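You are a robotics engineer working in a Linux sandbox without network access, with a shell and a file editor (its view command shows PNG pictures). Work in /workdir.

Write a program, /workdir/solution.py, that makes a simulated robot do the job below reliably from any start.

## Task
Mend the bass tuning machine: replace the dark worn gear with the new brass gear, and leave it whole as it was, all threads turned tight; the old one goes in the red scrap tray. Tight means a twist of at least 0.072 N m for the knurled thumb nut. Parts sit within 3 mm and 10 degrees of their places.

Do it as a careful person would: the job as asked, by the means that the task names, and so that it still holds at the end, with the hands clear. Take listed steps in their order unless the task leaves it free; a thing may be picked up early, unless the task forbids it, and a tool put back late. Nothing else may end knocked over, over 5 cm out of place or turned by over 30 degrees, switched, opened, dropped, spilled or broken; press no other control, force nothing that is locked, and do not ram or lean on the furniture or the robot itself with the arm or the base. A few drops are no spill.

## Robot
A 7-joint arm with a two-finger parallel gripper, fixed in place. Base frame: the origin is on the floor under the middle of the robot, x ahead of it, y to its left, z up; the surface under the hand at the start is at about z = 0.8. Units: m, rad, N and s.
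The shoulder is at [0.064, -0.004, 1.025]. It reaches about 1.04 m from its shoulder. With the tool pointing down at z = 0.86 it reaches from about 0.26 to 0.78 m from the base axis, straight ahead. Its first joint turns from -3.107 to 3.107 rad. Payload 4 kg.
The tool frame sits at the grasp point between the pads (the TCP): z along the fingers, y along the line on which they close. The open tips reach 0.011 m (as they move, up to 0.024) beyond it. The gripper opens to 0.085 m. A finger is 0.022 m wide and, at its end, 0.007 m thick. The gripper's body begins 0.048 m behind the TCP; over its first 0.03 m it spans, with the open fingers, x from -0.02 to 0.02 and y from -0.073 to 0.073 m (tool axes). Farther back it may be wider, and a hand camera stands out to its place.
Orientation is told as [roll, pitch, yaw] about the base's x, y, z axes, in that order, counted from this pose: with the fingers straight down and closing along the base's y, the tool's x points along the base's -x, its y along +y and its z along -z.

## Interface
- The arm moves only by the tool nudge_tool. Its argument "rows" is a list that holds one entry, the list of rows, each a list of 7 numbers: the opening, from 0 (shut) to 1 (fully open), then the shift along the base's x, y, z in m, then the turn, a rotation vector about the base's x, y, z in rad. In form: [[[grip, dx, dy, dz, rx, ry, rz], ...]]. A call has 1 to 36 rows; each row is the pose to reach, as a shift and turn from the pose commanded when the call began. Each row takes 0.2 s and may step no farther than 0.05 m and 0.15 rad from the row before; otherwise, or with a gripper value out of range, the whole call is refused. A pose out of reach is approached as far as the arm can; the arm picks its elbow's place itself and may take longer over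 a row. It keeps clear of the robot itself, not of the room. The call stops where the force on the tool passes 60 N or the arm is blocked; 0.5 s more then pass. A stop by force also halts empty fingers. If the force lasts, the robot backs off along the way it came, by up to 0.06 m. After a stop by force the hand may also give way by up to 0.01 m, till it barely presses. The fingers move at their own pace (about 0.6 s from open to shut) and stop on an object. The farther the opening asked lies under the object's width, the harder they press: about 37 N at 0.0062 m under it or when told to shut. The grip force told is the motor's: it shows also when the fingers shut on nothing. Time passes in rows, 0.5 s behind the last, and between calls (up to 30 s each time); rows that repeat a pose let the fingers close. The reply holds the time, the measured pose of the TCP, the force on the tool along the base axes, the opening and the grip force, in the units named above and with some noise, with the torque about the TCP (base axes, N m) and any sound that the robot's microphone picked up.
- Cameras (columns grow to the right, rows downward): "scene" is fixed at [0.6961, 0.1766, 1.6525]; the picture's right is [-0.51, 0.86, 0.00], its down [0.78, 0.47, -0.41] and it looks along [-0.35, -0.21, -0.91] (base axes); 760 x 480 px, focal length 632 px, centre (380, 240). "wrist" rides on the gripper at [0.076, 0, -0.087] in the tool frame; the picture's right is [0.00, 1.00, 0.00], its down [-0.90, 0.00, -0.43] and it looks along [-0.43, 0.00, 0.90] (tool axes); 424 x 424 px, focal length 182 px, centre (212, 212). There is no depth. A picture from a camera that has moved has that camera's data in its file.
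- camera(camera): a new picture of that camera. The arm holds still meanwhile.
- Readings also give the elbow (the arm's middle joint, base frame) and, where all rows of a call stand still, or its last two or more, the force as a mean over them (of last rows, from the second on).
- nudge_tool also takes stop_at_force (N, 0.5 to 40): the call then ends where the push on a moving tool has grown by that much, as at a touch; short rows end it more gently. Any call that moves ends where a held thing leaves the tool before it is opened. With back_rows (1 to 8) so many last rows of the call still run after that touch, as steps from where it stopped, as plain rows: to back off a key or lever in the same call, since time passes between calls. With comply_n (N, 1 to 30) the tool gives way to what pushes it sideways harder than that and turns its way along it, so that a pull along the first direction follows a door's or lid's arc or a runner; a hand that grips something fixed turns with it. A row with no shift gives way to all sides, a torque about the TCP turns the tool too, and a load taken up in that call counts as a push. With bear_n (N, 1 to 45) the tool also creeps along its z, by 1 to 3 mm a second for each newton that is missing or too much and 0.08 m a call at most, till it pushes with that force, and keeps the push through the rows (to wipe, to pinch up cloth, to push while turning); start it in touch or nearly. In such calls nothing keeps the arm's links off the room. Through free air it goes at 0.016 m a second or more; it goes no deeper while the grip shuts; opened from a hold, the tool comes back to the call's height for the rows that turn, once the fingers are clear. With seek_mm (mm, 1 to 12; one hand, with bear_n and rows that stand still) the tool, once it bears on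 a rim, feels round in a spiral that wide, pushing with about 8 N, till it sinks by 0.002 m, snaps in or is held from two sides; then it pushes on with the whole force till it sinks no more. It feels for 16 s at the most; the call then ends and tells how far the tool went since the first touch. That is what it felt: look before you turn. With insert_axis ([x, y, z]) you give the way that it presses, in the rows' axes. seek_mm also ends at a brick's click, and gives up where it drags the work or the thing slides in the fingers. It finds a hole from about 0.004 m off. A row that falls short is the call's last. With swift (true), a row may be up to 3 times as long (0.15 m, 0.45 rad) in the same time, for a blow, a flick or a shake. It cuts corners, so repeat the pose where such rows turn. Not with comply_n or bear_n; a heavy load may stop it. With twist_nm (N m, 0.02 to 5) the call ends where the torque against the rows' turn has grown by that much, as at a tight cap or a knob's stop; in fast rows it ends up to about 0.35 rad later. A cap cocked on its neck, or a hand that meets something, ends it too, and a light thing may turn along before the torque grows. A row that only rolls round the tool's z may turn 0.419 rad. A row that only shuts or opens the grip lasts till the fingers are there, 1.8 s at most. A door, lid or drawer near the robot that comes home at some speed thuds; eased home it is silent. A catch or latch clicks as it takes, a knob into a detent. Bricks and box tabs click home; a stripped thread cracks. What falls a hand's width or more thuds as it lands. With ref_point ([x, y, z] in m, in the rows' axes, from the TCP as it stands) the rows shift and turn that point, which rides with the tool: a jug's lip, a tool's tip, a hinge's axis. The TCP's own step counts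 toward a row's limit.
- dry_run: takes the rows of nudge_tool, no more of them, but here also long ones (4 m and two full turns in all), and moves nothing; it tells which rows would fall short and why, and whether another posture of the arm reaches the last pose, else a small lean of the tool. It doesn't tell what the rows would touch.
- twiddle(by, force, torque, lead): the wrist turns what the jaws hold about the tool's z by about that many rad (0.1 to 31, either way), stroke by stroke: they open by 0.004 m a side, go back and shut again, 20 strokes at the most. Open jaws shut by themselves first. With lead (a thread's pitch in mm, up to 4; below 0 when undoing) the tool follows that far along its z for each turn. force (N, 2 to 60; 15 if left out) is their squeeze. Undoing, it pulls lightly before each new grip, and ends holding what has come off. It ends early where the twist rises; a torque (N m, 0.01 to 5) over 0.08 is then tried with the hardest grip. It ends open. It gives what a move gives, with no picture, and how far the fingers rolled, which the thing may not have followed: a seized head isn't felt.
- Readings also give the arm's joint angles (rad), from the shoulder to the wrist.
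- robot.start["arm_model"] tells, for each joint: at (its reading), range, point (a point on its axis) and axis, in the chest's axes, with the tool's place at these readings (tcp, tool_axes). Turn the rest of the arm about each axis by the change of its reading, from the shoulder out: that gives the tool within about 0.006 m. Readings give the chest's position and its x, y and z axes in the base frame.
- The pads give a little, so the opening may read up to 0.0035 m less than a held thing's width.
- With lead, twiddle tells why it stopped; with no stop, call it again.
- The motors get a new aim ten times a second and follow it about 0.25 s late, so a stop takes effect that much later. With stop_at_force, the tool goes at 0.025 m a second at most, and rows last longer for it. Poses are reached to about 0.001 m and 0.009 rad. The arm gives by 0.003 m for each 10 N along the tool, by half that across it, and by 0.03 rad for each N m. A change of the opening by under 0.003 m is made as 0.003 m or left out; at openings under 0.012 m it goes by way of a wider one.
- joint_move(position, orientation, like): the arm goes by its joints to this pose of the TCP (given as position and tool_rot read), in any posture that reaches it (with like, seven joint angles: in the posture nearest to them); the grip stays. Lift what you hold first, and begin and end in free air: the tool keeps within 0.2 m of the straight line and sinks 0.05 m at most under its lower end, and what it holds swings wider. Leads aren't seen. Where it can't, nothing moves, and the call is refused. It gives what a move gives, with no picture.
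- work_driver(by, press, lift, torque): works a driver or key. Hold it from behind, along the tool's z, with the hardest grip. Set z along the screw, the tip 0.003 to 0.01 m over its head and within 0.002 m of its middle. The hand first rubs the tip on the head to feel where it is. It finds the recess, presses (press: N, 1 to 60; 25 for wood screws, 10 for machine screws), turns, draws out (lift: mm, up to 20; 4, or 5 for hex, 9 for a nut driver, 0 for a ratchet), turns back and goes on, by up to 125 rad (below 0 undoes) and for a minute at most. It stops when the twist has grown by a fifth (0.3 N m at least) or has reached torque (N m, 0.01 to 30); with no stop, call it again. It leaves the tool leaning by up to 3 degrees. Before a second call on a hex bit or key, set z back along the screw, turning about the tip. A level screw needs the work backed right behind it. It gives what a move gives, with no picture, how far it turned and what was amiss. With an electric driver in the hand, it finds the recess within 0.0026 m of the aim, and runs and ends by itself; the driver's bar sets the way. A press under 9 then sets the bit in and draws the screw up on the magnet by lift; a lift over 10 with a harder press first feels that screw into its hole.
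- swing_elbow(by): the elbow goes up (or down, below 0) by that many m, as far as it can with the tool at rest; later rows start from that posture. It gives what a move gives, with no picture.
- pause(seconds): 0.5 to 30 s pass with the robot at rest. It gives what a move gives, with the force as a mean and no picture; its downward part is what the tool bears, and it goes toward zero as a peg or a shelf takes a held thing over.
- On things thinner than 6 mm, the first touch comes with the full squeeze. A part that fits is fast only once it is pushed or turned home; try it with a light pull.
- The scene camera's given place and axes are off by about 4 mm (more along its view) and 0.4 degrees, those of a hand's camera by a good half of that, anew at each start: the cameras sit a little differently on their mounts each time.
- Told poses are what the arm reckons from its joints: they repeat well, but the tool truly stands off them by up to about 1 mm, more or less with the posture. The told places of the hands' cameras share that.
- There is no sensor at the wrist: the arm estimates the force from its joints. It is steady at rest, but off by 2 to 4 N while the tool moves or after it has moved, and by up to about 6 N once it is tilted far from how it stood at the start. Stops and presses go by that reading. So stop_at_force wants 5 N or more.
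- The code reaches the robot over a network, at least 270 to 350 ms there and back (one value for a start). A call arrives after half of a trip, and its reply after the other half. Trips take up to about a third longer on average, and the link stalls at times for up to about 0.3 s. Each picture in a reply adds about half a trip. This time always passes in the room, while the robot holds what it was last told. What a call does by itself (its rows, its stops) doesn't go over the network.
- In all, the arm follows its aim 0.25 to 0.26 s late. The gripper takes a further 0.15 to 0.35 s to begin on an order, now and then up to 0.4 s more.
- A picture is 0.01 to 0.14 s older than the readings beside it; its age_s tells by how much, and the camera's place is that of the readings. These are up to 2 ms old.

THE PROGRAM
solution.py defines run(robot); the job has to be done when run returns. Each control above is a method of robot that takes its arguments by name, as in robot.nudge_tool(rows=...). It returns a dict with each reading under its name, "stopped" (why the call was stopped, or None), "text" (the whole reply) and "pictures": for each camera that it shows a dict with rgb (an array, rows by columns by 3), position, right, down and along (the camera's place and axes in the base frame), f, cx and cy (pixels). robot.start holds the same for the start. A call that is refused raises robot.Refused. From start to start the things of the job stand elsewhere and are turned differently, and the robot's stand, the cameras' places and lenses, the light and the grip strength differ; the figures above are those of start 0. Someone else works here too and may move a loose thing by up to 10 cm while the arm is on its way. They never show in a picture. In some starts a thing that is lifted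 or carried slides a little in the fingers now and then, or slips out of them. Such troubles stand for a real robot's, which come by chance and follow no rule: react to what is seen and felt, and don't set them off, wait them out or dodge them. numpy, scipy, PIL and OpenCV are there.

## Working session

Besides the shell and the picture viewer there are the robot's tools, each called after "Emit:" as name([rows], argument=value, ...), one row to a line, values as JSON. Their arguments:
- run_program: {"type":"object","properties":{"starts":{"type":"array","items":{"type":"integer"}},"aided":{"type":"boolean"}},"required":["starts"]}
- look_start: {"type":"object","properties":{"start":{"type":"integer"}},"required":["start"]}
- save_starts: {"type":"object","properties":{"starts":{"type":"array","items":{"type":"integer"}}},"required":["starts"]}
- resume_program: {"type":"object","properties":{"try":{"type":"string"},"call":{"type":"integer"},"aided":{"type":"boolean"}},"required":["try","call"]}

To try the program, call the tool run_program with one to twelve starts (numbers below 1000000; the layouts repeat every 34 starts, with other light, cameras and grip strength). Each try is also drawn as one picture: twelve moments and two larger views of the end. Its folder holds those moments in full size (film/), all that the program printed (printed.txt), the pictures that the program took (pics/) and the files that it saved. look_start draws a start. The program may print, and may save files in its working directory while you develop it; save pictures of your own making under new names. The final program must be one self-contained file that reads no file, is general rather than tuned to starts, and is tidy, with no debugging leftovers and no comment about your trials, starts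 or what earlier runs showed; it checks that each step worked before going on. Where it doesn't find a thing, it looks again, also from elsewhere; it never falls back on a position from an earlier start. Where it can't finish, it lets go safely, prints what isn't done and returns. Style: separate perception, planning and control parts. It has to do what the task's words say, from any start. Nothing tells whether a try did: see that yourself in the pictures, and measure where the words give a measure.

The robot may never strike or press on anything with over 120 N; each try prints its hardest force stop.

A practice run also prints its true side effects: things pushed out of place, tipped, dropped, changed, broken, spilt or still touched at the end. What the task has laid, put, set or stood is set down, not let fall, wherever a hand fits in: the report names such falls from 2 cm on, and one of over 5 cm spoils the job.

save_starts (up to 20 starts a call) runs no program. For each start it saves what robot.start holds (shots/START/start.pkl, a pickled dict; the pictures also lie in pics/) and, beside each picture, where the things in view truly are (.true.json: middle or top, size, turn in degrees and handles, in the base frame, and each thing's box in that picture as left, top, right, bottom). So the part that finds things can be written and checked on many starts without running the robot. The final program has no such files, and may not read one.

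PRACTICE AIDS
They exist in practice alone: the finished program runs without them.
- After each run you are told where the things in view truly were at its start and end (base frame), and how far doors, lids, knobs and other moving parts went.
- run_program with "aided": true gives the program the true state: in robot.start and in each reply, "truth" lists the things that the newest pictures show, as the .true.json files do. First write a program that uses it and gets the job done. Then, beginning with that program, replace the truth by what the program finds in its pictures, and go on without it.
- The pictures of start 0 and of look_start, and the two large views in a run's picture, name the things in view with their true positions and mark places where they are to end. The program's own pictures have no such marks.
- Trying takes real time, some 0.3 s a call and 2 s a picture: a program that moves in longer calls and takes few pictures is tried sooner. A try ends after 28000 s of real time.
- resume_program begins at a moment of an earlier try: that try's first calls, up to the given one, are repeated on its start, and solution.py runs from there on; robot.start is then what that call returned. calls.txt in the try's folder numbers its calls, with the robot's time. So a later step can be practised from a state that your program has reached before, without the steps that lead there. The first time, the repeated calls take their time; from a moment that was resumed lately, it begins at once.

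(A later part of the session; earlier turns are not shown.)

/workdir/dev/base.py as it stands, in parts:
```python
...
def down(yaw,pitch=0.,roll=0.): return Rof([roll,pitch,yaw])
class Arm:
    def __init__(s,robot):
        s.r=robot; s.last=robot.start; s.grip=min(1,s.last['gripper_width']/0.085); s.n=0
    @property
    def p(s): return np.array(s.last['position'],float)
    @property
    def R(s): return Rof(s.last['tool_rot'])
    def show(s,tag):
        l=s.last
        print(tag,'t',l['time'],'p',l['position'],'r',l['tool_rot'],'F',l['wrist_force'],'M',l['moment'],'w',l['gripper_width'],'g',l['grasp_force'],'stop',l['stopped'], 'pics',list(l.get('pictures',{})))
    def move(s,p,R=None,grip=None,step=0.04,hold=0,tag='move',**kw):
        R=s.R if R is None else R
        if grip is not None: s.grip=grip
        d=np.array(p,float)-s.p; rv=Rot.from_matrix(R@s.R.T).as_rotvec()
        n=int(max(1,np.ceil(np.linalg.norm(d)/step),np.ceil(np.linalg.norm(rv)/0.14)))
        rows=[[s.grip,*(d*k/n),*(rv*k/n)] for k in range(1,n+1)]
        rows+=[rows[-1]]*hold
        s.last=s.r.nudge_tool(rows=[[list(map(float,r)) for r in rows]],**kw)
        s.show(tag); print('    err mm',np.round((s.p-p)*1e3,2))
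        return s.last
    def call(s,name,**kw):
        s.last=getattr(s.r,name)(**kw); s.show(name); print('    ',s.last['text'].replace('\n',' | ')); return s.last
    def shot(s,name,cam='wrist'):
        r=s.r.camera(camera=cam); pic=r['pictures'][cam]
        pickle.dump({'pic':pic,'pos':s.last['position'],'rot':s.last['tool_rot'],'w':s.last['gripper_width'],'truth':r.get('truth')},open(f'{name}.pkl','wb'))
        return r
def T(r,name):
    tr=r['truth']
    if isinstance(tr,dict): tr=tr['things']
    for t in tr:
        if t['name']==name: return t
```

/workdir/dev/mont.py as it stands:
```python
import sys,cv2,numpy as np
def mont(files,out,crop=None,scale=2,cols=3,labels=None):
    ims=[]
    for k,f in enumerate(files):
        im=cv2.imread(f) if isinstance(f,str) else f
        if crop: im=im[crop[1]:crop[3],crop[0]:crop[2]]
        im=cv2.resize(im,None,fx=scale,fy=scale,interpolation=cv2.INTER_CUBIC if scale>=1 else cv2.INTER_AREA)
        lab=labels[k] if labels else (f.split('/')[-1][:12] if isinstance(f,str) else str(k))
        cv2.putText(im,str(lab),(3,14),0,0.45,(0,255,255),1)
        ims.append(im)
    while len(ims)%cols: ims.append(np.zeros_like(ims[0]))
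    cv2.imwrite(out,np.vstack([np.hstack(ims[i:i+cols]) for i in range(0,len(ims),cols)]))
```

Emit:
run_program(starts=[0], aided=true)

```text
start 0: the program ran to its end; ended at 144 s after 24 calls; force stops 0; side effects: none; picture: runs/004_start0/film.png
truly, at the start (base frame, m): new brass gear middle [0.499, -0.084, 0.805], turned 79.0 degrees; white thrust washer middle [0.565, -0.03, 0.856], turned -90.0 degrees; knurled thumb nut middle [0.565, -0.03, 0.864], turned -90.0 degrees; dark worn gear middle [0.565, -0.03, 0.848], turned -90.0 degrees; scrap top [0.572, 0.146, 0.804], turned -122.0 degrees; third tuning peg middle [0.648, 0.067, 0.833], turned to -0.0 degrees (shut 0.0, open 360.0); second tuning peg middle [0.648, 0.101, 0.833], turned to -0.0 degrees (shut 0.0, open 360.0); red scrap tray middle [0.572, 0.146, 0.81], turned -122.0 degrees; first tuning peg middle [0.648, 0.135, 0.833], turned to -0.0 degrees (shut 0.0, open 360.0); black test probe middle [0.695, -0.07, 0.806], turned -90.0 degrees; red test probe middle [0.695, -0.15, 0.806], turned -90.0 degrees; nine volt battery middle [0.648, -0.25, 0.808], turned 180.0 degrees
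truly, at the end (base frame, m): new brass gear middle [0.499, -0.084, 0.805], turned 79.0 degrees; white thrust washer middle [0.565, -0.03, 0.856], turned -89.0 degrees; knurled thumb nut middle [0.565, -0.03, 0.867], turned 102.0 degrees; dark worn gear middle [0.565, -0.03, 0.849], turned -90.0 degrees; scrap top [0.572, 0.146, 0.804], turned -122.0 degrees; third tuning peg middle [0.648, 0.067, 0.833], turned to -0.0 degrees (shut 0.0, open 360.0); black test probe middle [0.695, -0.07, 0.806], turned -90.0 degrees; second tuning peg middle [0.648, 0.101, 0.833], turned to -0.0 degrees (shut 0.0, open 360.0); first tuning peg middle [0.648, 0.135, 0.833], turned to -0.0 degrees (shut 0.0, open 360.0); red scrap tray middle [0.572, 0.146, 0.81], turned -122.0 degrees; red test probe middle [0.695, -0.15, 0.806], turned -90.0 degrees; fourth string post middle [0.721, 0.135, 0.857], turned to 0.0 degrees (shut 0.0, open 360.0); nine volt battery middle [0.648, -0.25, 0.808], turned 180.0 degrees; black test lead middle [0.841, -0.043, 0.812]; cream spare pickup middle [0.74, -0.26, 0.807], turned -82.0 degrees; cork-faced neck rest middle [0.7, 0.25, 0.818], turned -90.0 degrees
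truly, parts that move: third tuning peg turns from 0 (shut) to 360 (open) degrees: -0 at the start, -0 to -0 on the way, -0 at the end; second tuning peg turns from 0 (shut) to 360 (open) degrees: -0 at the start, -0 to -0 on the way, -0 at the end; first tuning peg turns from 0 (shut) to 360 (open) degrees: -0 at the start, -0 to -0 on the way, -0 at the end; sixth string post turns from 0 (shut) to 360 (open) degrees: 0 at the start, 0 to 0 on the way, 0 at the end; first string post turns from 0 (shut) to 360 (open) degrees: -0 at the start, -0 to -0 on the way, -0 at the end; fourth string post turns from 0 (shut) to 360 (open) degrees: 0 at the start, 0 to 0 on the way, 0 at the end
.0504 g 0.3 stop stopped in row 14: the force on the tool changed by as much as was asked; the commanded pose now lies on the row's line, as far along as the tool got pics []
    err mm [-0.1 -0.2  8.8]
pause t 34.3 p [0.4551, -0.0003, 0.8209] r [-0.002, -0.003, 0.0] F [-0.2, -0.6, -0.7] M [0.19, 0.09, -0.05] w 0.0499 g 0.6 stop None pics []
     time: 34.3 | position: [0.4551, -0.0003, 0.8209] | tool_rot: [-0.002, -0.003, 0.0] | wrist_force: [-0.2, -0.6, -0.7] | mean force: [-0.25, -0.55, -0.66] | moment: [0.19, 0.09, -0.05] | gripper_width: 0.0499 | grasp_force: 0.6 | joint angles: [0.791, 0.899, 1.293, 2.026, -1.021, 1.082, -2.143] | elbow: [0.302, 0.23, 1.2821] | chest position: [-0.0001, 0.0, 1.0251] | chest axes: [[1.0, 0.0, 0.0], [0.0, 1.0, 0.0], [0.0, 0.0, 1.0]]
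move t 35.8 p [0.4552, -0.0005, 0.9308] r [0.0, -0.002, -0.001] F [1.0, -0.7, 0.1] M [0.11, 0.23, -0.02] w 0.0301 g 0.1 stop None pics []
    err mm [ 0.2 -0.5  0.8]
move t 37.4 p [0.5647, -0.0293, 0.9285] r [0.002, 0.004, -0.002] F [-0.6, 1.2, -0.3] M [0.02, -0.1, -0.06] w 0.0301 g 0.1 stop None pics []
    err mm [-0.3  0.7 -1.5]
move t 39.7 p [0.565, -0.0299, 0.8854] r [0.002, 0.002, -0.002] F [1.0, -0.2, 1.1] M [0.13, 0.11, 0.12] w 0.0301 g 0.1 stop None pics []
    err mm [0.  0.1 0.9]
twiddle t 67.5 p [0.565, -0.0299, 0.8862] r [0.003, 0.007, 2.862] F [1.5, -2.0, 1.0] M [0.31, 0.24, 0.02] w 0.028 g 0.0 stop None pics []
     time: 67.5 | position: [0.565, -0.0299, 0.8862] | tool_rot: [0.003, 0.007, 2.862] | wrist_force: [1.5, -2.0, 1.0] | mean force: [1.5, -1.95, 0.97] | moment: [0.31, 0.24, 0.02] | gripper_width: 0.028 | grasp_force: 0.0 | joint angles: [0.209, 0.634, 0.435, 1.555, -0.293, 1.012, 0.026] | elbow: [0.3069, 0.0459, 1.362] | chest position: [-0.0001, 0.0, 1.0251] | chest axes: [[1.0, 0.0, 0.0], [0.0, 1.0, 0.0], [0.0, 0.0, 1.0]] | fingers rolled: -6.004 | strokes: 3
twiddle t 142.8 p [0.5651, -0.0303, 0.8896] r [0.002, 0.002, 0.234] F [1.1, -1.2, 0.2] M [0.13, 0.21, -0.15] w 0.028 g 0.0 stop None pics []
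     time: 142.8 | position: [0.5651, -0.0303, 0.8896] | tool_rot: [0.002, 0.002, 0.234] | wrist_force: [1.1, -1.2, 0.2] | mean force: [1.13, -1.18, 0.18] | moment: [0.13, 0.21, -0.15] | gripper_width: 0.028 | grasp_force: 0.0 | joint angles: [-0.539, 0.784, -0.857, 1.508, 0.625, 1.145, 2.937] | elbow: [0.3079, -0.1571, 1.3261] | chest position: [-0.0001, 0.0, 1.0251] | chest axes: [[1.0, 0.0, 0.0], [0.0, 1.0, 0.0], [0.0, 0.0, 1.0]] | fingers rolled: -16.232 | strokes: 6
```

```bash
cd /workdir; grep -E "^(touch|pause)" runs/004_start0/printed.txt | cut -c1-150; python3 -c "
import sys,glob; sys.path.insert(0,'dev')
from mont import *
f=sorted(glob.glob('runs/004_start0/pics/*wrist.png'))[1:]
mont(f,'view/a.png',crop=(152,180,272,300),scale=4)
"
```

```text
touch t 7.4 p [0.4558, -0.0, 0.8243] r [0.003, -0.002, 0.002] F [1.3, -1.2, 0.8] M [0.28, 0.13, 0.09] w 0.012 g 0.1 stop stopped in row 12: the force 
pause t 8.7 p [0.4558, -0.0, 0.8243] r [0.003, -0.002, 0.002] F [1.2, -1.4, 0.6] M [0.27, 0.13, 0.08] w 0.012 g 0.0 stop None pics []
touch t 13.4 p [0.4551, -0.0001, 0.8243] r [-0.007, 0.0, 0.0] F [0.2, -0.9, 1.2] M [0.23, 0.07, 0.08] w 0.0179 g 0.1 stop stopped in row 10: the force
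pause t 14.8 p [0.4551, -0.0001, 0.8243] r [-0.007, 0.0, 0.0] F [0.1, -1.0, 1.2] M [0.24, 0.09, 0.07] w 0.0179 g 0.0 stop None pics []
touch t 19.7 p [0.4547, -0.0001, 0.8238] r [0.005, -0.003, 0.0] F [1.6, -0.1, 2.4] M [-0.05, 0.28, 0.01] w 0.028 g 0.0 stop stopped in row 11: the for
pause t 21.0 p [0.4547, -0.0001, 0.8238] r [0.005, -0.003, 0.0] F [1.5, -0.1, 2.2] M [-0.05, 0.28, 0.02] w 0.028 g 0.0 stop None pics []
touch t 26.0 p [0.455, 0.0002, 0.8229] r [0.0, 0.003, 0.0] F [2.0, -0.1, 1.3] M [0.07, 0.27, 0.01] w 0.036 g 0.1 stop stopped in row 11: the force on 
pause t 27.4 p [0.455, 0.0002, 0.8229] r [0.0, 0.003, 0.0] F [1.9, -0.1, 1.1] M [0.03, 0.28, 0.0] w 0.036 g 0.0 stop None pics []
touch t 32.9 p [0.4549, -0.0002, 0.8208] r [0.0, -0.003, 0.0] F [-0.5, -0.5, -0.4] M [0.2, 0.12, -0.04] w 0.0504 g 0.3 stop stopped in row 14: the for
pause t 34.3 p [0.4551, -0.0003, 0.8209] r [-0.002, -0.003, 0.0] F [-0.2, -0.6, -0.7] M [0.19, 0.09, -0.05] w 0.0499 g 0.6 stop None pics []
```

View /workdir/view/a.png

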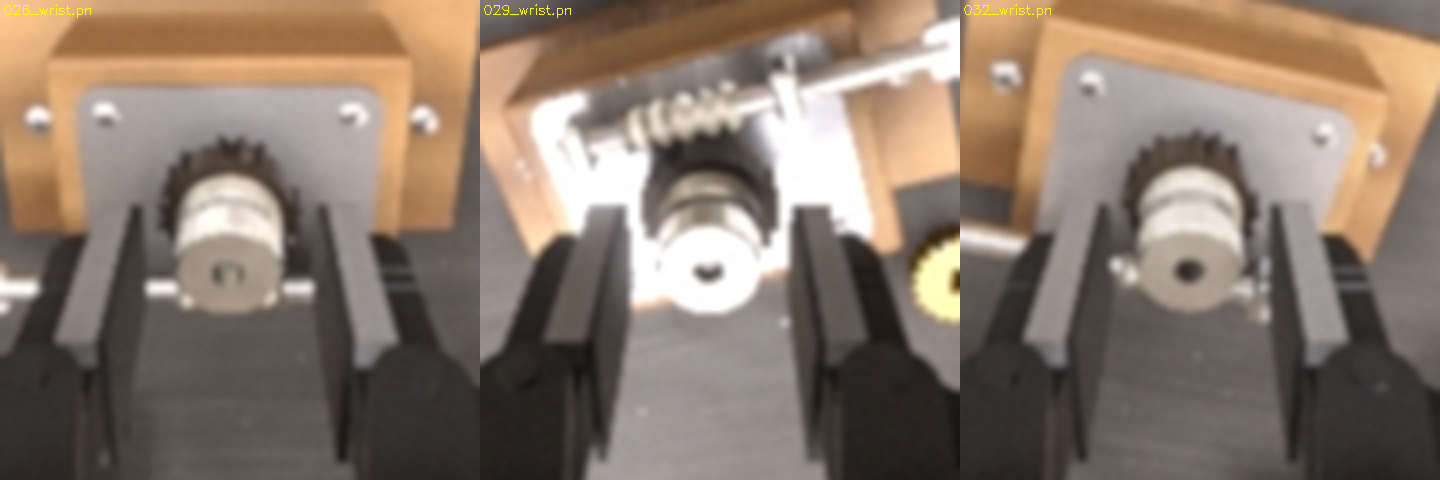

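View /workdir/runs/004_start0/film.png

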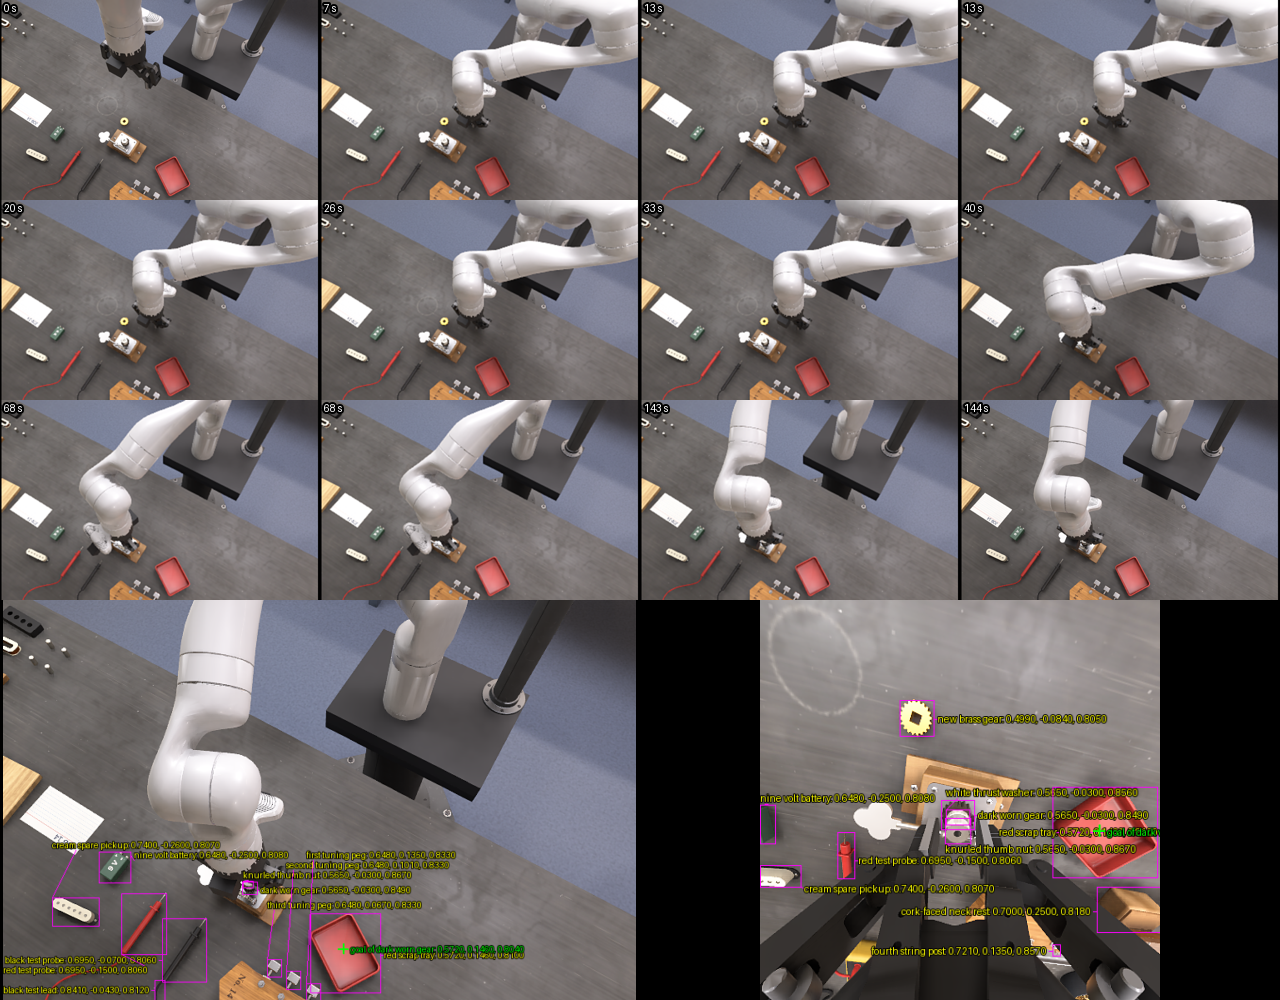

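```bash
cd /workdir; python3 - <<'EOF'
s=open('dev/base.py').read()
s=s.replace("class Arm:","LOG=open('log.txt','w')\ndef print(*a):\n    LOG.write(' '.join(map(str,a))+'\\n'); LOG.flush()\nclass Arm:")
s=s.replace("""s.show(name); print('    ',s.last['text'].replace('\\n',' | ')); return s.last""","""s.show(name); print('    ',{k:v for k,v in s.last.items() if k not in ('text','time','position','tool_rot','wrist_force','moment','gripper_width','grasp_force','elbow','chest position','chest axes','truth','pictures','stopped')}); return s.last""")
s=s.replace(", 'pics',list(l.get('pictures',{})))",")")
s=s.replace("""        s.show(tag); print('    err mm',np.round((s.p-p)*1e3,2))""","""        s.show(tag)""")
s=s.replace("""    if isinstance(tr,dict): tr=tr['things']
""","")
s+='''
def truth(r,names=('dark worn gear','new brass gear','white thrust washer','knurled thumb nut')):
    print('   TRUTH',[(n.split()[-1] if 'gear' not in n else n[:4],T(r,n)['centre'],T(r,n)['yaw'],T(r,n)['tilt']) for n in names if T(r,n)])
'''
open('dev/base.py','w').write(s)
EOF
tail -3 runs/004_start0/calls.txt
cat dev/base.py > solution.py; cat >> solution.py <<'EOF'
def run(robot):
    a=Arm(robot)
    a.last=robot.pause(seconds=0.5)
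    m=np.array([0.565,-0.03])
    for k in range(4):
        r=a.call('twiddle',by=-25.0,lead=-0.8,force=20)
        truth(a.shot('a%d'%k))
        if r['grasp_force']>3: break
    a.grip=0.016/0.085
    a.move(a.p+[0,0,0.03],step=0.005)
    truth(a.shot('b'))
    a.move([0.47,0.0,0.92],down(0))
    a.move([0.47,0.0,0.835],down(0))
    a.move([0.47,0.0,0.815],down(0),step=0.001,stop_at_force=5)
    a.move(a.p,grip=0.032/0.085,hold=3)
    a.move(a.p+[0,0,0.1])
    a.move([m[0]+0.05,m[1],0.89],down(0),grip=1)
    truth(a.shot('c'))
    a.move([m[0],m[1],0.91],down(0),grip=0.03/0.085)
    a.move([m[0],m[1],0.8785],down(0),step=0.005,hold=2)
    truth(a.shot('d'))
    a.move(a.p,grip=0.0165/0.085,hold=4)
    a.move(a.p+[0,0,0.035],step=0.005)
    truth(a.shot('e'))
    a.move([0.42,0.0,0.92],down(0))
    a.move([0.42,0.0,0.835],down(0))
    a.move([0.42,0.0,0.815],down(0),step=0.001,stop_at_force=5)
    a.move(a.p,grip=0.032/0.085,hold=3)
    a.move(a.p+[0,0,0.1])
    a.move([m[0]+0.05,m[1],0.89],down(0),grip=1)
    truth(a.shot('f'))
    a.move([m[0],m[1],0.91],down(0),grip=0.038/0.085)
    a.move([m[0],m[1],0.8695],down(0),step=0.002,hold=2,stop_at_force=5)
    truth(a.shot('g'))
    a.move(a.p,grip=0.024/0.085,hold=4)
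    a.move(a.p+[0,0,0.045],step=0.003)
    truth(a.shot('h'))
    a.move([0.572,0.146,0.92],down(0))
    a.move([0.572,0.146,0.84],down(0))
    a.move([0.572,0.146,0.82],down(0),step=0.001,stop_at_force=5)
    a.move(a.p,grip=0.04/0.085,hold=3)
    a.move(a.p+[0,0,0.1])
    a.move([m[0]+0.05,m[1],0.89],down(0),grip=1)
    truth(a.shot('i'))
    a.move([m[0]+0.07,m[1],0.862],down(0),grip=1)
    truth(a.shot('j'))
    a.move([m[0],m[1],0.92],down(0),grip=1)
    a.move([m[0],m[1],0.875],down(0),grip=1)
    truth(a.shot('k'))
    a.move([m[0],m[1],0.92],down(0),grip=1)
    a.move([m[0]-0.01,m[1],0.895],down(0,pitch=-0.6),grip=1)
    truth(a.shot('l'))
EOF
```

```text
22 67.9 s camera
23 142.8 s twiddle
24 143.2 s camera
```

Emit:
resume_program(try="004_start0", call=24, aided=true)

```text
start 0: the program ran to its end; ended at 308 s after 48 calls; force stops 0; side effects: none; picture: runs/005_start0/film.png
truly, at the start (base frame, m): new brass gear middle [0.499, -0.084, 0.805], turned 79.0 degrees; white thrust washer middle [0.565, -0.03, 0.856], turned -90.0 degrees; knurled thumb nut middle [0.565, -0.03, 0.864], turned -90.0 degrees; dark worn gear middle [0.565, -0.03, 0.848], turned -90.0 degrees; scrap top [0.572, 0.146, 0.804], turned -122.0 degrees; third tuning peg middle [0.648, 0.067, 0.833], turned to -0.0 degrees (shut 0.0, open 360.0); second tuning peg middle [0.648, 0.101, 0.833], turned to -0.0 degrees (shut 0.0, open 360.0); red scrap tray middle [0.572, 0.146, 0.81], turned -122.0 degrees; first tuning peg middle [0.648, 0.135, 0.833], turned to -0.0 degrees (shut 0.0, open 360.0); black test probe middle [0.695, -0.07, 0.806], turned -90.0 degrees; red test probe middle [0.695, -0.15, 0.806], turned -90.0 degrees; nine volt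 battery middle [0.648, -0.25, 0.808], turned 180.0 degrees
truly, at the end (base frame, m): new brass gear middle [0.499, -0.084, 0.805], turned 79.0 degrees; white thrust washer middle [0.421, 0.0, 0.803], turned -89.0 degrees; knurled thumb nut middle [0.47, 0.0, 0.805], turned -95.0 degrees; dark worn gear middle [0.572, 0.146, 0.808], turned -83.0 degrees; scrap top [0.572, 0.146, 0.804], turned -122.0 degrees; third tuning peg middle [0.648, 0.067, 0.833], turned to -0.0 degrees (shut 0.0, open 360.0); second tuning peg middle [0.648, 0.101, 0.833], turned to -0.0 degrees (shut 0.0, open 360.0); black test probe middle [0.695, -0.07, 0.806], turned -90.0 degrees; second string post middle [0.679, 0.101, 0.857], turned to -0.0 degrees (shut 0.0, open 360.0); red scrap tray middle [0.572, 0.146, 0.81], turned -122.0 degrees; first tuning peg middle [0.648, 0.135, 0.833], turned to -0.0 degrees (shut 0.0, open 360.0); red test probe middle [0.695, -0.15, 0.806], turned -90.0 degrees; first string post middle [0.679, 0.135, 0.857], turned to -0.0 degrees (shut 0.0, open 360.0); fourth string post middle [0.721, 0.135, 0.857], turned to 0.0 degrees (shut 0.0, open 360.0); nine volt battery middle [0.648, -0.25, 0.808], turned 180.0 degrees; black test lead middle [0.841, -0.043, 0.812]
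truly, parts that move: third tuning peg turns from 0 (shut) to 360 (open) degrees: -0 at the start, -0 to -0 on the way, -0 at the end; second tuning peg turns from 0 (shut) to 360 (open) degrees: -0 at the start, -0 to -0 on the way, -0 at the end; first tuning peg turns from 0 (shut) to 360 (open) degrees: -0 at the start, -0 to -0 on the way, -0 at the end; fourth string post turns from 0 (shut) to 360 (open) degrees: 0 at the start, 0 to 0 on the way, 0 at the end; fifth string post turns from 0 (shut) to 360 (open) degrees: 0 at the start, 0 to 0 on the way, 0 at the end; second string post turns from 0 (shut) to 360 (open) degrees: -0 at the start, -0 to -0 on the way, -0 at the end; first string post turns from 0 (shut) to 360 (open) degrees: -0 at the start, -0 to -0 on the way, -0 at the end; sixth string post turns from 0 (shut) to 360 (open) degrees: 0 at the start, 0 to 0 on the way, 0 at the end
```

```bash
cd /workdir; cut -c1-230 runs/005_start0/log.txt | grep -v "^     {.*joints allow" | sed 's/stop stopped in row/STOP/; s/: the force.*//; s/stop None//'; python3 -c "
import sys,glob,pickle; sys.path.insert(0,'dev')
from mont import *
L=lambda n: pickle.load(open(f'runs/005_start0/{n}.pkl','rb'))['pic']['rgb'][...,::-1].copy()
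ims=[L(n)[y:y+130,147:277] for n,y in [('b',180),('c',110),('e',180),('f',110),('h',180),('i',110),('j',60),('k',180),('l',180)]]
mont(ims,'view/a.png',scale=3.5,labels='bcefhijkl')
"
```

```text
twiddle t 212.7 p [0.5652, -0.0299, 0.8912] r [-0.009, 0.005, 0.227] F [-0.6, -0.1, -0.8] M [0.16, -0.25, -0.07] w 0.0275 g 0.1 
     {'mean force': [-0.67, -0.08, -0.75], 'joint angles': [-0.529, 0.777, -0.848, 1.504, 0.625, 1.148, 2.927], 'fingers rolled': -12.566, 'strokes': 5}
   TRUTH [('dark', [0.565, -0.03, 0.849], -90.0, 0), ('new ', [0.499, -0.084, 0.805], 79.0, 0), ('washer', [0.565, -0.03, 0.856], -89.0, 0), ('nut', [0.565, -0.03, 0.869], 99.0, 0)]
twiddle t 232.2 p [0.5658, -0.0302, 0.8964] r [-0.009, 0.002, 0.398] F [0.4, -0.7, -0.5] M [0.1, -0.06, 0.01] w 0.0179 g 36.6 stop it has come off its thread and is still held
     {'joint angles': [-0.595, 0.838, -1.012, 1.497, 0.745, 1.223, 3.011], 'fingers rolled': -3.316, 'strokes': 2}
   TRUTH [('dark', [0.565, -0.03, 0.849], -90.0, 0), ('new ', [0.499, -0.084, 0.805], 79.0, 0), ('washer', [0.565, -0.03, 0.856], -89.0, 0), ('nut', [0.565, -0.03, 0.874], -72.0, 0)]
move t 235.0 p [0.5654, -0.0299, 0.9265] r [-0.011, 0.002, 0.398] F [-0.3, -0.8, -0.7] M [0.18, 0.07, -0.13] w 0.0179 g 17.3 
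   TRUTH [('dark', [0.565, -0.03, 0.849], -90.0, 0), ('new ', [0.499, -0.084, 0.805], 79.0, 0), ('washer', [0.565, -0.03, 0.856], -89.0, 0), ('nut', [0.565, -0.03, 0.904], -72.0, 0)]
move t 237.0 p [0.4699, -0.0004, 0.9199] r [0.0, -0.002, -0.002] F [0.7, 0.1, 0.0] M [0.04, 0.08, 0.05] w 0.0179 g 17.8 
move t 238.4 p [0.4696, 0.001, 0.8352] r [0.002, 0.0, 0.0] F [1.3, -0.6, -0.9] M [0.09, 0.17, -0.08] w 0.0179 g 17.8 
move t 241.2 p [0.4701, 0.0001, 0.8279] r [0.002, 0.0, 0.0] F [0.0, -1.8, 1.0] M [0.27, -0.03, 0.03] w 0.0179 g 17.3 STOP 10
move t 243.3 p [0.4701, 0.0, 0.8279] r [0.0, 0.0, 0.0] F [0.0, -1.9, 0.8] M [0.28, -0.03, 0.04] w 0.032 g 0.0 
move t 244.8 p [0.4698, 0.0005, 0.9282] r [0.002, -0.002, 0.0] F [0.7, -0.7, -1.2] M [0.06, 0.21, -0.08] w 0.032 g 0.0 
move t 246.6 p [0.6151, -0.0303, 0.8893] r [0.002, 0.009, 0.0] F [-0.5, -1.2, 0.0] M [0.19, -0.08, -0.01] w 0.0851 g 0.0 
   TRUTH [('dark', [0.565, -0.03, 0.849], -90.0, 0), ('new ', [0.499, -0.084, 0.805], 79.0, 0), ('washer', [0.565, -0.03, 0.856], -89.0, 0), ('nut', [0.47, 0.0, 0.805], -95.0, 0)]
move t 248.9 p [0.5658, -0.0302, 0.9106] r [0.0, -0.005, 0.0] F [3.0, 0.9, -0.2] M [0.0, 0.4, 0.0] w 0.0304 g 0.0 
move t 251.6 p [0.5646, -0.0299, 0.8786] r [-0.005, 0.002, 0.0] F [0.7, 0.0, 1.6] M [-0.01, -0.06, 0.02] w 0.0304 g 0.0 
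   TRUTH [('dark', [0.565, -0.03, 0.849], -90.0, 0), ('new ', [0.499, -0.084, 0.805], 79.0, 0), ('washer', [0.565, -0.03, 0.856], -89.0, 0), ('nut', [0.47, 0.0, 0.805], -95.0, 0)]
move t 254.6 p [0.5645, -0.0299, 0.8784] r [-0.005, 0.004, 0.0] F [0.5, -0.1, 1.6] M [-0.01, -0.06, 0.02] w 0.0189 g 17.2 
move t 257.0 p [0.5646, -0.0304, 0.9138] r [-0.005, 0.004, 0.0] F [0.5, -0.5, -0.1] M [0.13, 0.1, -0.06] w 0.0189 g 16.7 
   TRUTH [('dark', [0.565, -0.03, 0.849], -90.0, 0), ('new ', [0.499, -0.084, 0.805], 79.0, 0), ('washer', [0.565, -0.03, 0.891], -89.0, 0), ('nut', [0.47, 0.0, 0.805], -95.0, 0)]
move t 259.4 p [0.4194, 0.0009, 0.9196] r [0.002, -0.004, 0.0] F [0.8, -1.1, -0.1] M [0.24, 0.15, -0.07] w 0.0189 g 17.3 
move t 260.8 p [0.4207, -0.0003, 0.8349] r [0.002, -0.004, 0.0] F [0.5, -0.8, 1.7] M [0.09, 0.17, 0.06] w 0.0189 g 16.6 
move t 264.3 p [0.4206, 0.0001, 0.8254] r [-0.004, 0.004, 0.0] F [-1.6, 0.1, 1.7] M [0.03, -0.13, -0.01] w 0.0189 g 17.1 STOP 13
move t 266.4 p [0.4206, 0.0001, 0.8254] r [-0.004, 0.004, 0.0] F [-1.5, 0.0, 1.4] M [0.06, -0.13, -0.01] w 0.032 g 0.0 
move t 267.9 p [0.4199, 0.0003, 0.9256] r [-0.004, 0.002, 0.002] F [1.9, -1.3, -0.2] M [0.39, 0.24, -0.05] w 0.032 g 0.1 
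move t 270.0 p [0.6163, -0.0301, 0.8889] r [0.002, 0.007, 0.0] F [-0.1, -1.4, 1.1] M [0.18, 0.11, 0.01] w 0.0851 g 0.0 
   TRUTH [('dark', [0.565, -0.03, 0.849], -90.0, 0), ('new ', [0.499, -0.084, 0.805], 79.0, 0), ('washer', [0.421, 0.0, 0.803], -89.0, 0), ('nut', [0.47, 0.0, 0.805], -95.0, 0)]
move t 272.3 p [0.5643, -0.0303, 0.911] r [0.0, -0.003, -0.001] F [-0.7, -0.9, -1.0] M [0.25, 0.02, -0.15] w 0.0376 g 0.1 
move t 277.8 p [0.565, -0.0299, 0.8692] r [0.0, -0.003, -0.001] F [0.2, 0.5, 0.2] M [-0.03, -0.04, -0.03] w 0.0376 g 0.0 
   TRUTH [('dark', [0.565, -0.03, 0.849], -90.0, 0), ('new ', [0.499, -0.084, 0.805], 79.0, 0), ('washer', [0.421, 0.0, 0.803], -89.0, 0), ('nut', [0.47, 0.0, 0.805], -95.0, 0)]
move t 280.4 p [0.565, -0.0299, 0.8693] r [0.0, -0.003, -0.001] F [0.3, 0.5, 0.3] M [-0.02, -0.02, -0.02] w 0.0275 g 17.9 
move t 284.5 p [0.565, -0.0306, 0.914] r [-0.002, -0.003, -0.001] F [0.3, -0.9, -0.7] M [0.03, 0.01, -0.07] w 0.0275 g 17.0 
   TRUTH [('dark', [0.565, -0.03, 0.893], -90.0, 1), ('new ', [0.499, -0.084, 0.805], 79.0, 0), ('washer', [0.421, 0.0, 0.803], -89.0, 0), ('nut', [0.47, 0.0, 0.805], -95.0, 0)]
move t 286.9 p [0.572, 0.1468, 0.9201] r [-0.002, -0.003, -0.001] F [1.6, -1.1, -0.1] M [0.13, 0.29, 0.14] w 0.0275 g 17.1 
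move t 288.8 p [0.5717, 0.1461, 0.8395] r [0.005, 0.003, -0.002] F [0.2, -0.3, 0.0] M [0.09, 0.06, -0.02] w 0.0272 g 18.6 
move t 292.6 p [0.5722, 0.1458, 0.8295] r [0.002, 0.002, 0.0] F [1.8, -0.7, 1.7] M [0.14, 0.26, 0.0] w 0.0272 g 18.4 STOP 14
move t 294.4 p [0.5722, 0.1459, 0.8295] r [0.002, 0.002, 0.0] F [1.9, -0.6, 1.5] M [0.13, 0.23, -0.01] w 0.0403 g 0.0 
move t 296.0 p [0.572, 0.1455, 0.9304] r [0.004, 0.002, 0.0] F [0.4, -1.3, 0.0] M [0.17, -0.05, -0.01] w 0.0403 g 0.0 
move t 297.9 p [0.6151, -0.0303, 0.8891] r [0.002, 0.002, 0.003] F [0.2, -0.2, 1.2] M [-0.08, 0.0, -0.03] w 0.0851 g 0.1 
   TRUTH [('dark', [0.572, 0.146, 0.808], -83.0, 0), ('new ', [0.499, -0.084, 0.805], 79.0, 0), ('washer', [0.421, 0.0, 0.803], -89.0, 0), ('nut', [0.47, 0.0, 0.805], -95.0, 0)]
move t 299.5 p [0.6356, -0.0298, 0.8619] r [-0.003, 0.001, 0.002] F [0.0, -1.0, 0.4] M [0.28, 0.02, 0.0] w 0.0851 g 0.1 
   TRUTH [('dark', [0.572, 0.146, 0.808], -83.0, 0), ('new ', [0.499, -0.084, 0.805], 79.0, 0), ('washer', [0.421, 0.0, 0.803], -89.0, 0), ('nut', [0.47, 0.0, 0.805], -95.0, 0)]
move t 301.5 p [0.5642, -0.03, 0.9198] r [-0.005, -0.005, 0.003] F [1.1, 0.1, -0.4] M [0.07, 0.11, 0.03] w 0.0851 g 0.1 
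move t 302.9 p [0.5646, -0.0294, 0.8747] r [0.003, 0.004, -0.007] F [0.1, -1.5, 0.6] M [0.19, 0.05, 0.07] w 0.0851 g 0.0 
   TRUTH [('dark', [0.572, 0.146, 0.808], -83.0, 0), ('new ', [0.499, -0.084, 0.805], 79.0, 0), ('washer', [0.421, 0.0, 0.803], -89.0, 0), ('nut', [0.47, 0.0, 0.805], -95.0, 0)]
move t 304.7 p [0.5655, -0.0306, 0.921] r [0.002, -0.002, 0.003] F [-0.2, -0.8, -0.9] M [0.19, 0.06, -0.03] w 0.0851 g 0.1 
move t 307.1 p [0.5545, -0.0295, 0.8947] r [-0.004, -0.597, -0.002] F [-1.1, -1.9, 0.5] M [0.31, -0.03, 0.28] w 0.0851 g 0.0 
   TRUTH [('dark', [0.572, 0.146, 0.808], -83.0, 0), ('new ', [0.499, -0.084, 0.805], 79.0, 0), ('washer', [0.421, 0.0, 0.803], -89.0, 0), ('nut', [0.47, 0.0, 0.805], -95.0, 0)]
```

View /workdir/view/a.png

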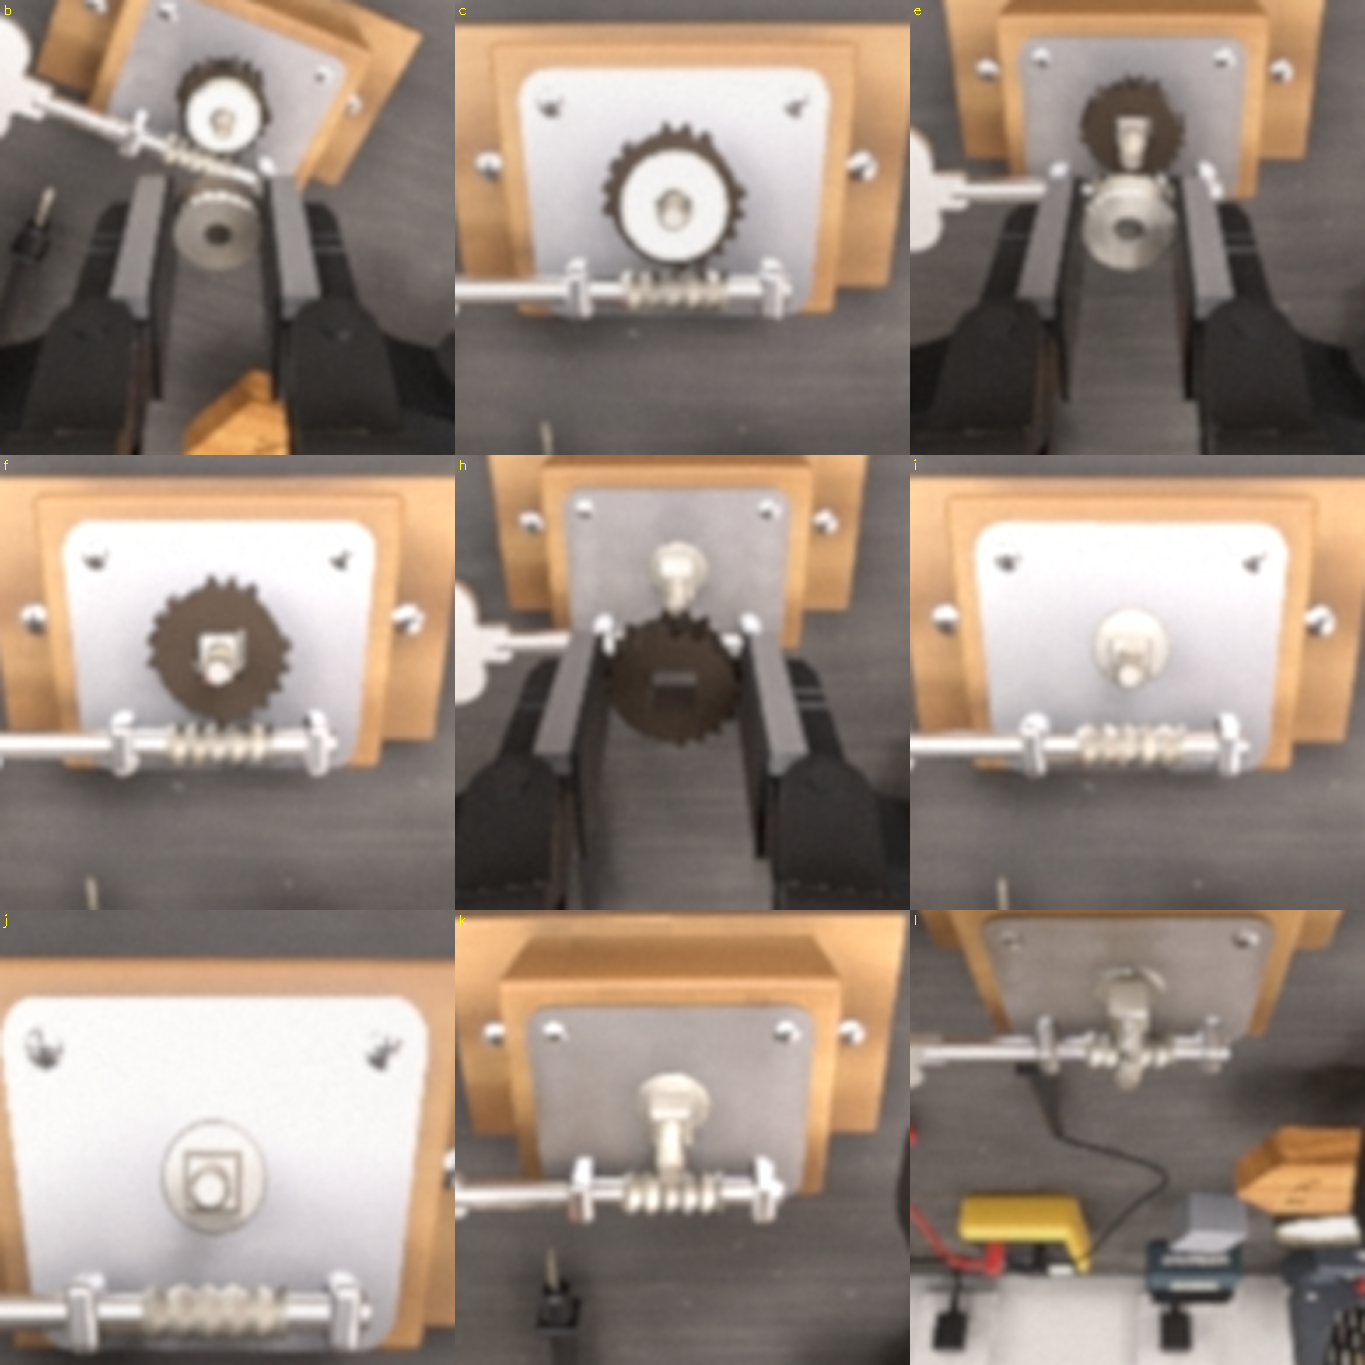

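```bash
cd /workdir; tail -2 runs/005_start0/calls.txt; cat > dev/geo.py <<'EOF'
import numpy as np, cv2, pickle
def project(pic,P):
    d=np.asarray(P,float)-pic['position']
    z=d@pic['along']
    return np.stack([pic['cx']+pic['f']*(d@pic['right'])/z, pic['cy']+pic['f']*(d@pic['down'])/z],-1)
def rect(pic,c,z,half,res,yaw=0,off=-0.5):
    n=int(round(half/res)); g=np.arange(-n,n+1)*res
    A,B=np.meshgrid(-g,-g,indexing='ij')
    cs,sn=np.cos(yaw),np.sin(yaw)
    P=np.stack([c[0]+cs*A-sn*B,c[1]+sn*A+cs*B,np.full_like(A,z)],-1)
    uv=project(pic,P).astype(np.float32)+off
    return cv2.remap(pic['rgb'],uv[...,0],uv[...,1],cv2.INTER_CUBIC)[...,::-1].copy()
def grid(im,res,step=0.005):
    n=im.shape[0]//2; k=step/res
    for i in range(-int(n/k),int(n/k)+1):
        for j in range(-int(n/k),int(n/k)+1):
            cv2.circle(im,(int(round(n+i*k)),int(round(n+j*k))),2 if (i==0 or j==0) else 1,(255,0,0) if (i%2 or j%2) else (0,0,255),-1)
    return im
EOF
python3 -c "
import sys; sys.path.insert(0,'dev')
from mont import *; from geo import *
L=lambda n: pickle.load(open(f'runs/005_start0/{n}.pkl','rb'))['pic']
c=(0.565,-0.03)
ims=[grid(rect(L('j'),c,0.842,0.045,0.00014),0.00014),grid(rect(L('k'),c,0.842,0.045,0.00014),0.00014),grid(rect(L('j'),c,0.853,0.0225,0.00007),0.00007),grid(rect(L('f'),c,0.853,0.0225,0.00007),0.00007)]
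mont(ims,'view/a.png',scale=1,cols=2)
"
```

```text
71 307.1 s nudge_tool
72 307.5 s camera
```

View /workdir/view/a.png

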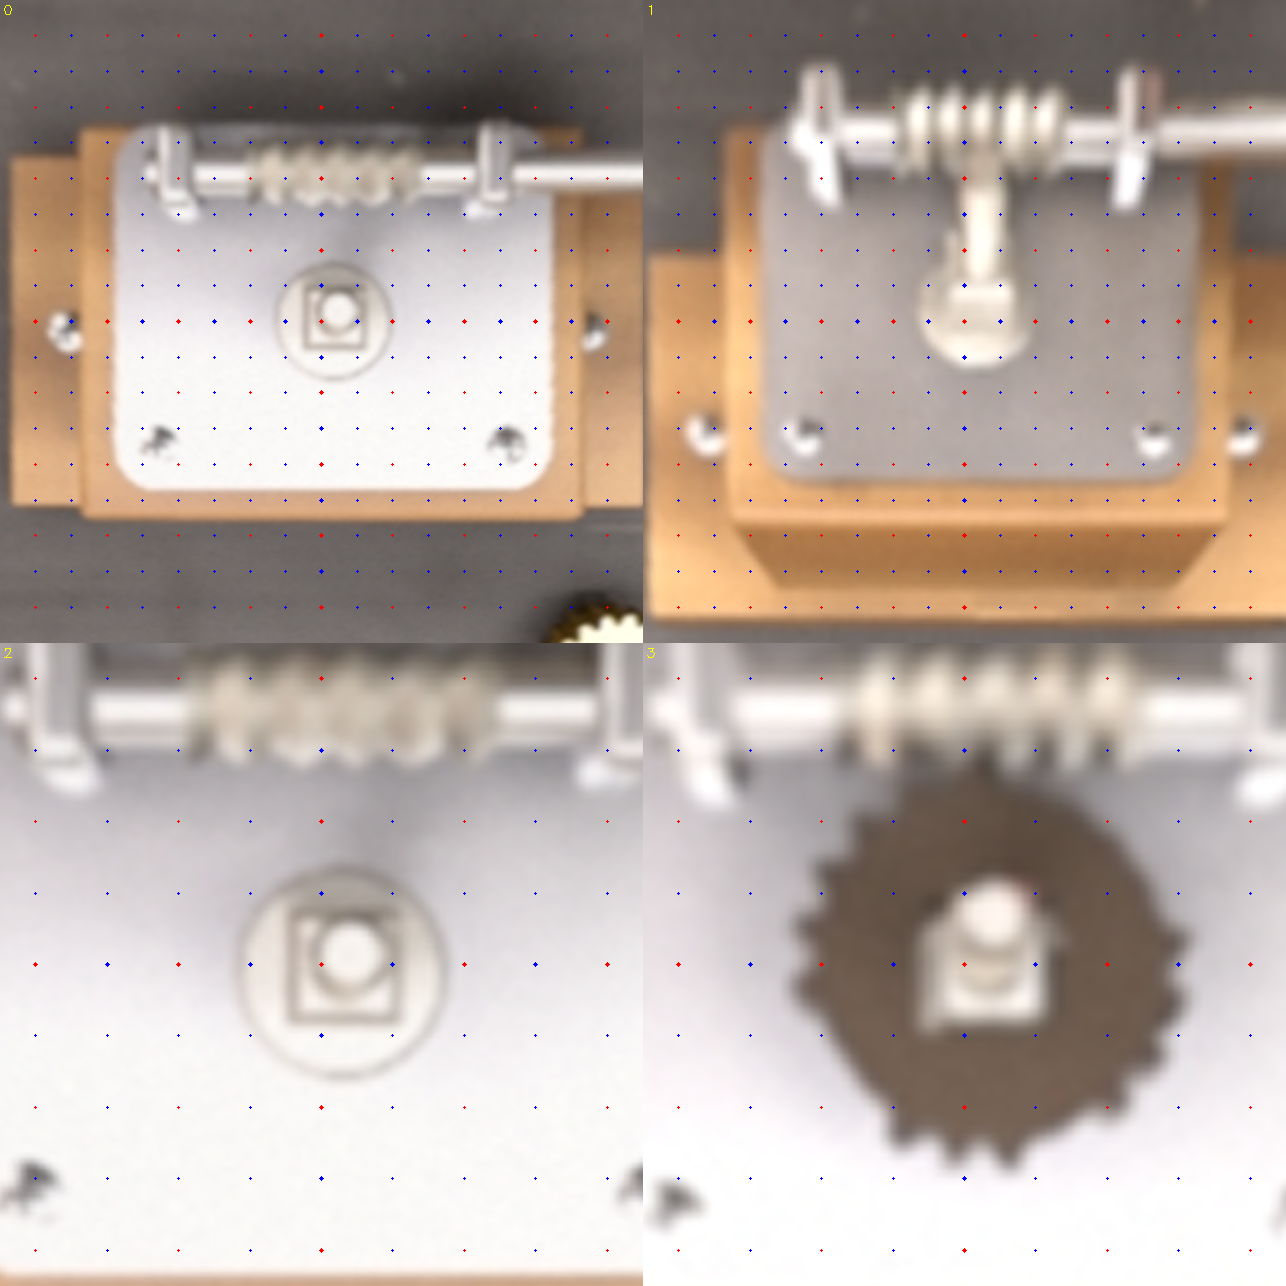

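```bash
cd /workdir; cat >> dev/base.py <<'EOF'
def fine(a,p,R,n=3,tol=0.00015):
    p=np.array(p,float)
    a.move(p,R,hold=2)
    for k in range(n):
        if np.linalg.norm(a.p-p)<tol: break
        a.move(p,R,hold=2,tag=' fine')
EOF
cat dev/base.py > solution.py; cat >> solution.py <<'EOF'
def run(robot):
    a=Arm(robot)
    a.last=robot.pause(seconds=0.5)
    m=np.array([0.565,-0.03]); g=[0.499,-0.084]; y=np.radians(-11)
    a.move([m[0],m[1],0.93],down(0))
    a.move([g[0]+0.06,g[1]-0.012,0.90],down(y),grip=1)
    a.shot('a')
    a.move([*g,0.90],down(y),grip=0.04/0.085)
    a.move([*g,0.84],down(y))
    fine(a,[*g,0.8255],down(y))
    a.shot('b')
    a.move(a.p,grip=0.022/0.085,hold=4)
    truth(a.shot('c'))
    a.move([*g,0.91],down(y))
    for dx,dy,dyaw in [(0,0,0),(0.0005,0,0),(0,0.0005,0),(0.001,0,0),(0,-0.001,0),(0,0,5),(0,0,10)]:
        print('TEST',dx,dy,dyaw)
        R=down(np.radians(dyaw))
        fine(a,[m[0]+dx,m[1]+dy,0.899],R)
        a.move([m[0]+dx,m[1]+dy,0.866],R,step=0.001,stop_at_force=6,tag='INS')
        truth(a.shot('d'))
        a.move([*a.p[:2],0.899],step=0.004)
EOF
```

```text
(no output)
```

Emit:
resume_program(try="005_start0", call=72, aided=true)

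```text
start 0: the program ran to its end; ended at 438 s after 63 calls; force stops 0; side effects: gr gear is still touched; picture: runs/006_start0/film.png
truly, at the start (base frame, m): new brass gear middle [0.499, -0.084, 0.805], turned 79.0 degrees; white thrust washer middle [0.565, -0.03, 0.856], turned -90.0 degrees; knurled thumb nut middle [0.565, -0.03, 0.864], turned -90.0 degrees; dark worn gear middle [0.565, -0.03, 0.848], turned -90.0 degrees; scrap top [0.572, 0.146, 0.804], turned -122.0 degrees; third tuning peg middle [0.648, 0.067, 0.833], turned to -0.0 degrees (shut 0.0, open 360.0); second tuning peg middle [0.648, 0.101, 0.833], turned to -0.0 degrees (shut 0.0, open 360.0); red scrap tray middle [0.572, 0.146, 0.81], turned -122.0 degrees; first tuning peg middle [0.648, 0.135, 0.833], turned to -0.0 degrees (shut 0.0, open 360.0); black test probe middle [0.695, -0.07, 0.806], turned -90.0 degrees; red test probe middle [0.695, -0.15, 0.806], turned -90.0 degrees; nine volt battery middle [0.648, -0.25, 0.808], turned 180.0 degrees
truly, at the end (base frame, m): new brass gear middle [0.565, -0.03, 0.879], turned 99.0 degrees; white thrust washer middle [0.421, 0.0, 0.803], turned -89.0 degrees; knurled thumb nut middle [0.47, 0.0, 0.805], turned -95.0 degrees; dark worn gear middle [0.571, 0.136, 0.808], turned 88.0 degrees; scrap top [0.572, 0.146, 0.804], turned -122.0 degrees; third tuning peg middle [0.648, 0.067, 0.833], turned to -0.0 degrees (shut 0.0, open 360.0); second tuning peg middle [0.648, 0.101, 0.833], turned to -0.0 degrees (shut 0.0, open 360.0); black test probe middle [0.695, -0.07, 0.806], turned -90.0 degrees; first tuning peg middle [0.648, 0.135, 0.833], turned to -0.0 degrees (shut 0.0, open 360.0);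 red scrap tray middle [0.572, 0.146, 0.81], turned -122.0 degrees; red test probe middle [0.695, -0.15, 0.806], turned -90.0 degrees; fifth string post middle [0.721, 0.101, 0.857], turned to 0.0 degrees (shut 0.0, open 360.0); nine volt battery middle [0.648, -0.25, 0.808], turned 180.0 degrees; black test lead middle [0.841, -0.043, 0.812]; cream spare pickup middle [0.74, -0.26, 0.807], turned -82.0 degrees; cork-faced neck rest middle [0.7, 0.25, 0.818], turned -90.0 degrees
truly, parts that move: third tuning peg turns from 0 (shut) to 360 (open) degrees: -0 at the start, -0 to -0 on the way, -0 at the end; second tuning peg turns from 0 (shut) to 360 (open) degrees: -0 at the start, -0 to -0 on the way, -0 at the end; first tuning peg turns from 0 (shut) to 360 (open) degrees: -0 at the start, -0 to -0 on the way, -0 at the end; fourth string post turns from 0 (shut) to 360 (open) degrees: 0 at the start, 0 to 0 on the way, 0 at the end; second string post turns from 0 (shut) to 360 (open) degrees: -0 at the start, -0 to -0 on the way, -0 at the end; first string post turns from 0 (shut) to 360 (open) degrees: -0 at the start, -0 to -0 on the way, -0 at the end; third string post turns from 0 (shut) to 360 (open) degrees: -0 at the start, -0 to -0 on the way, -0 at the end; sixth string post turns from 0 (shut) to 360 (open) degrees: 0 at the start, 0 to 0 on the way, 0 at the end
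```

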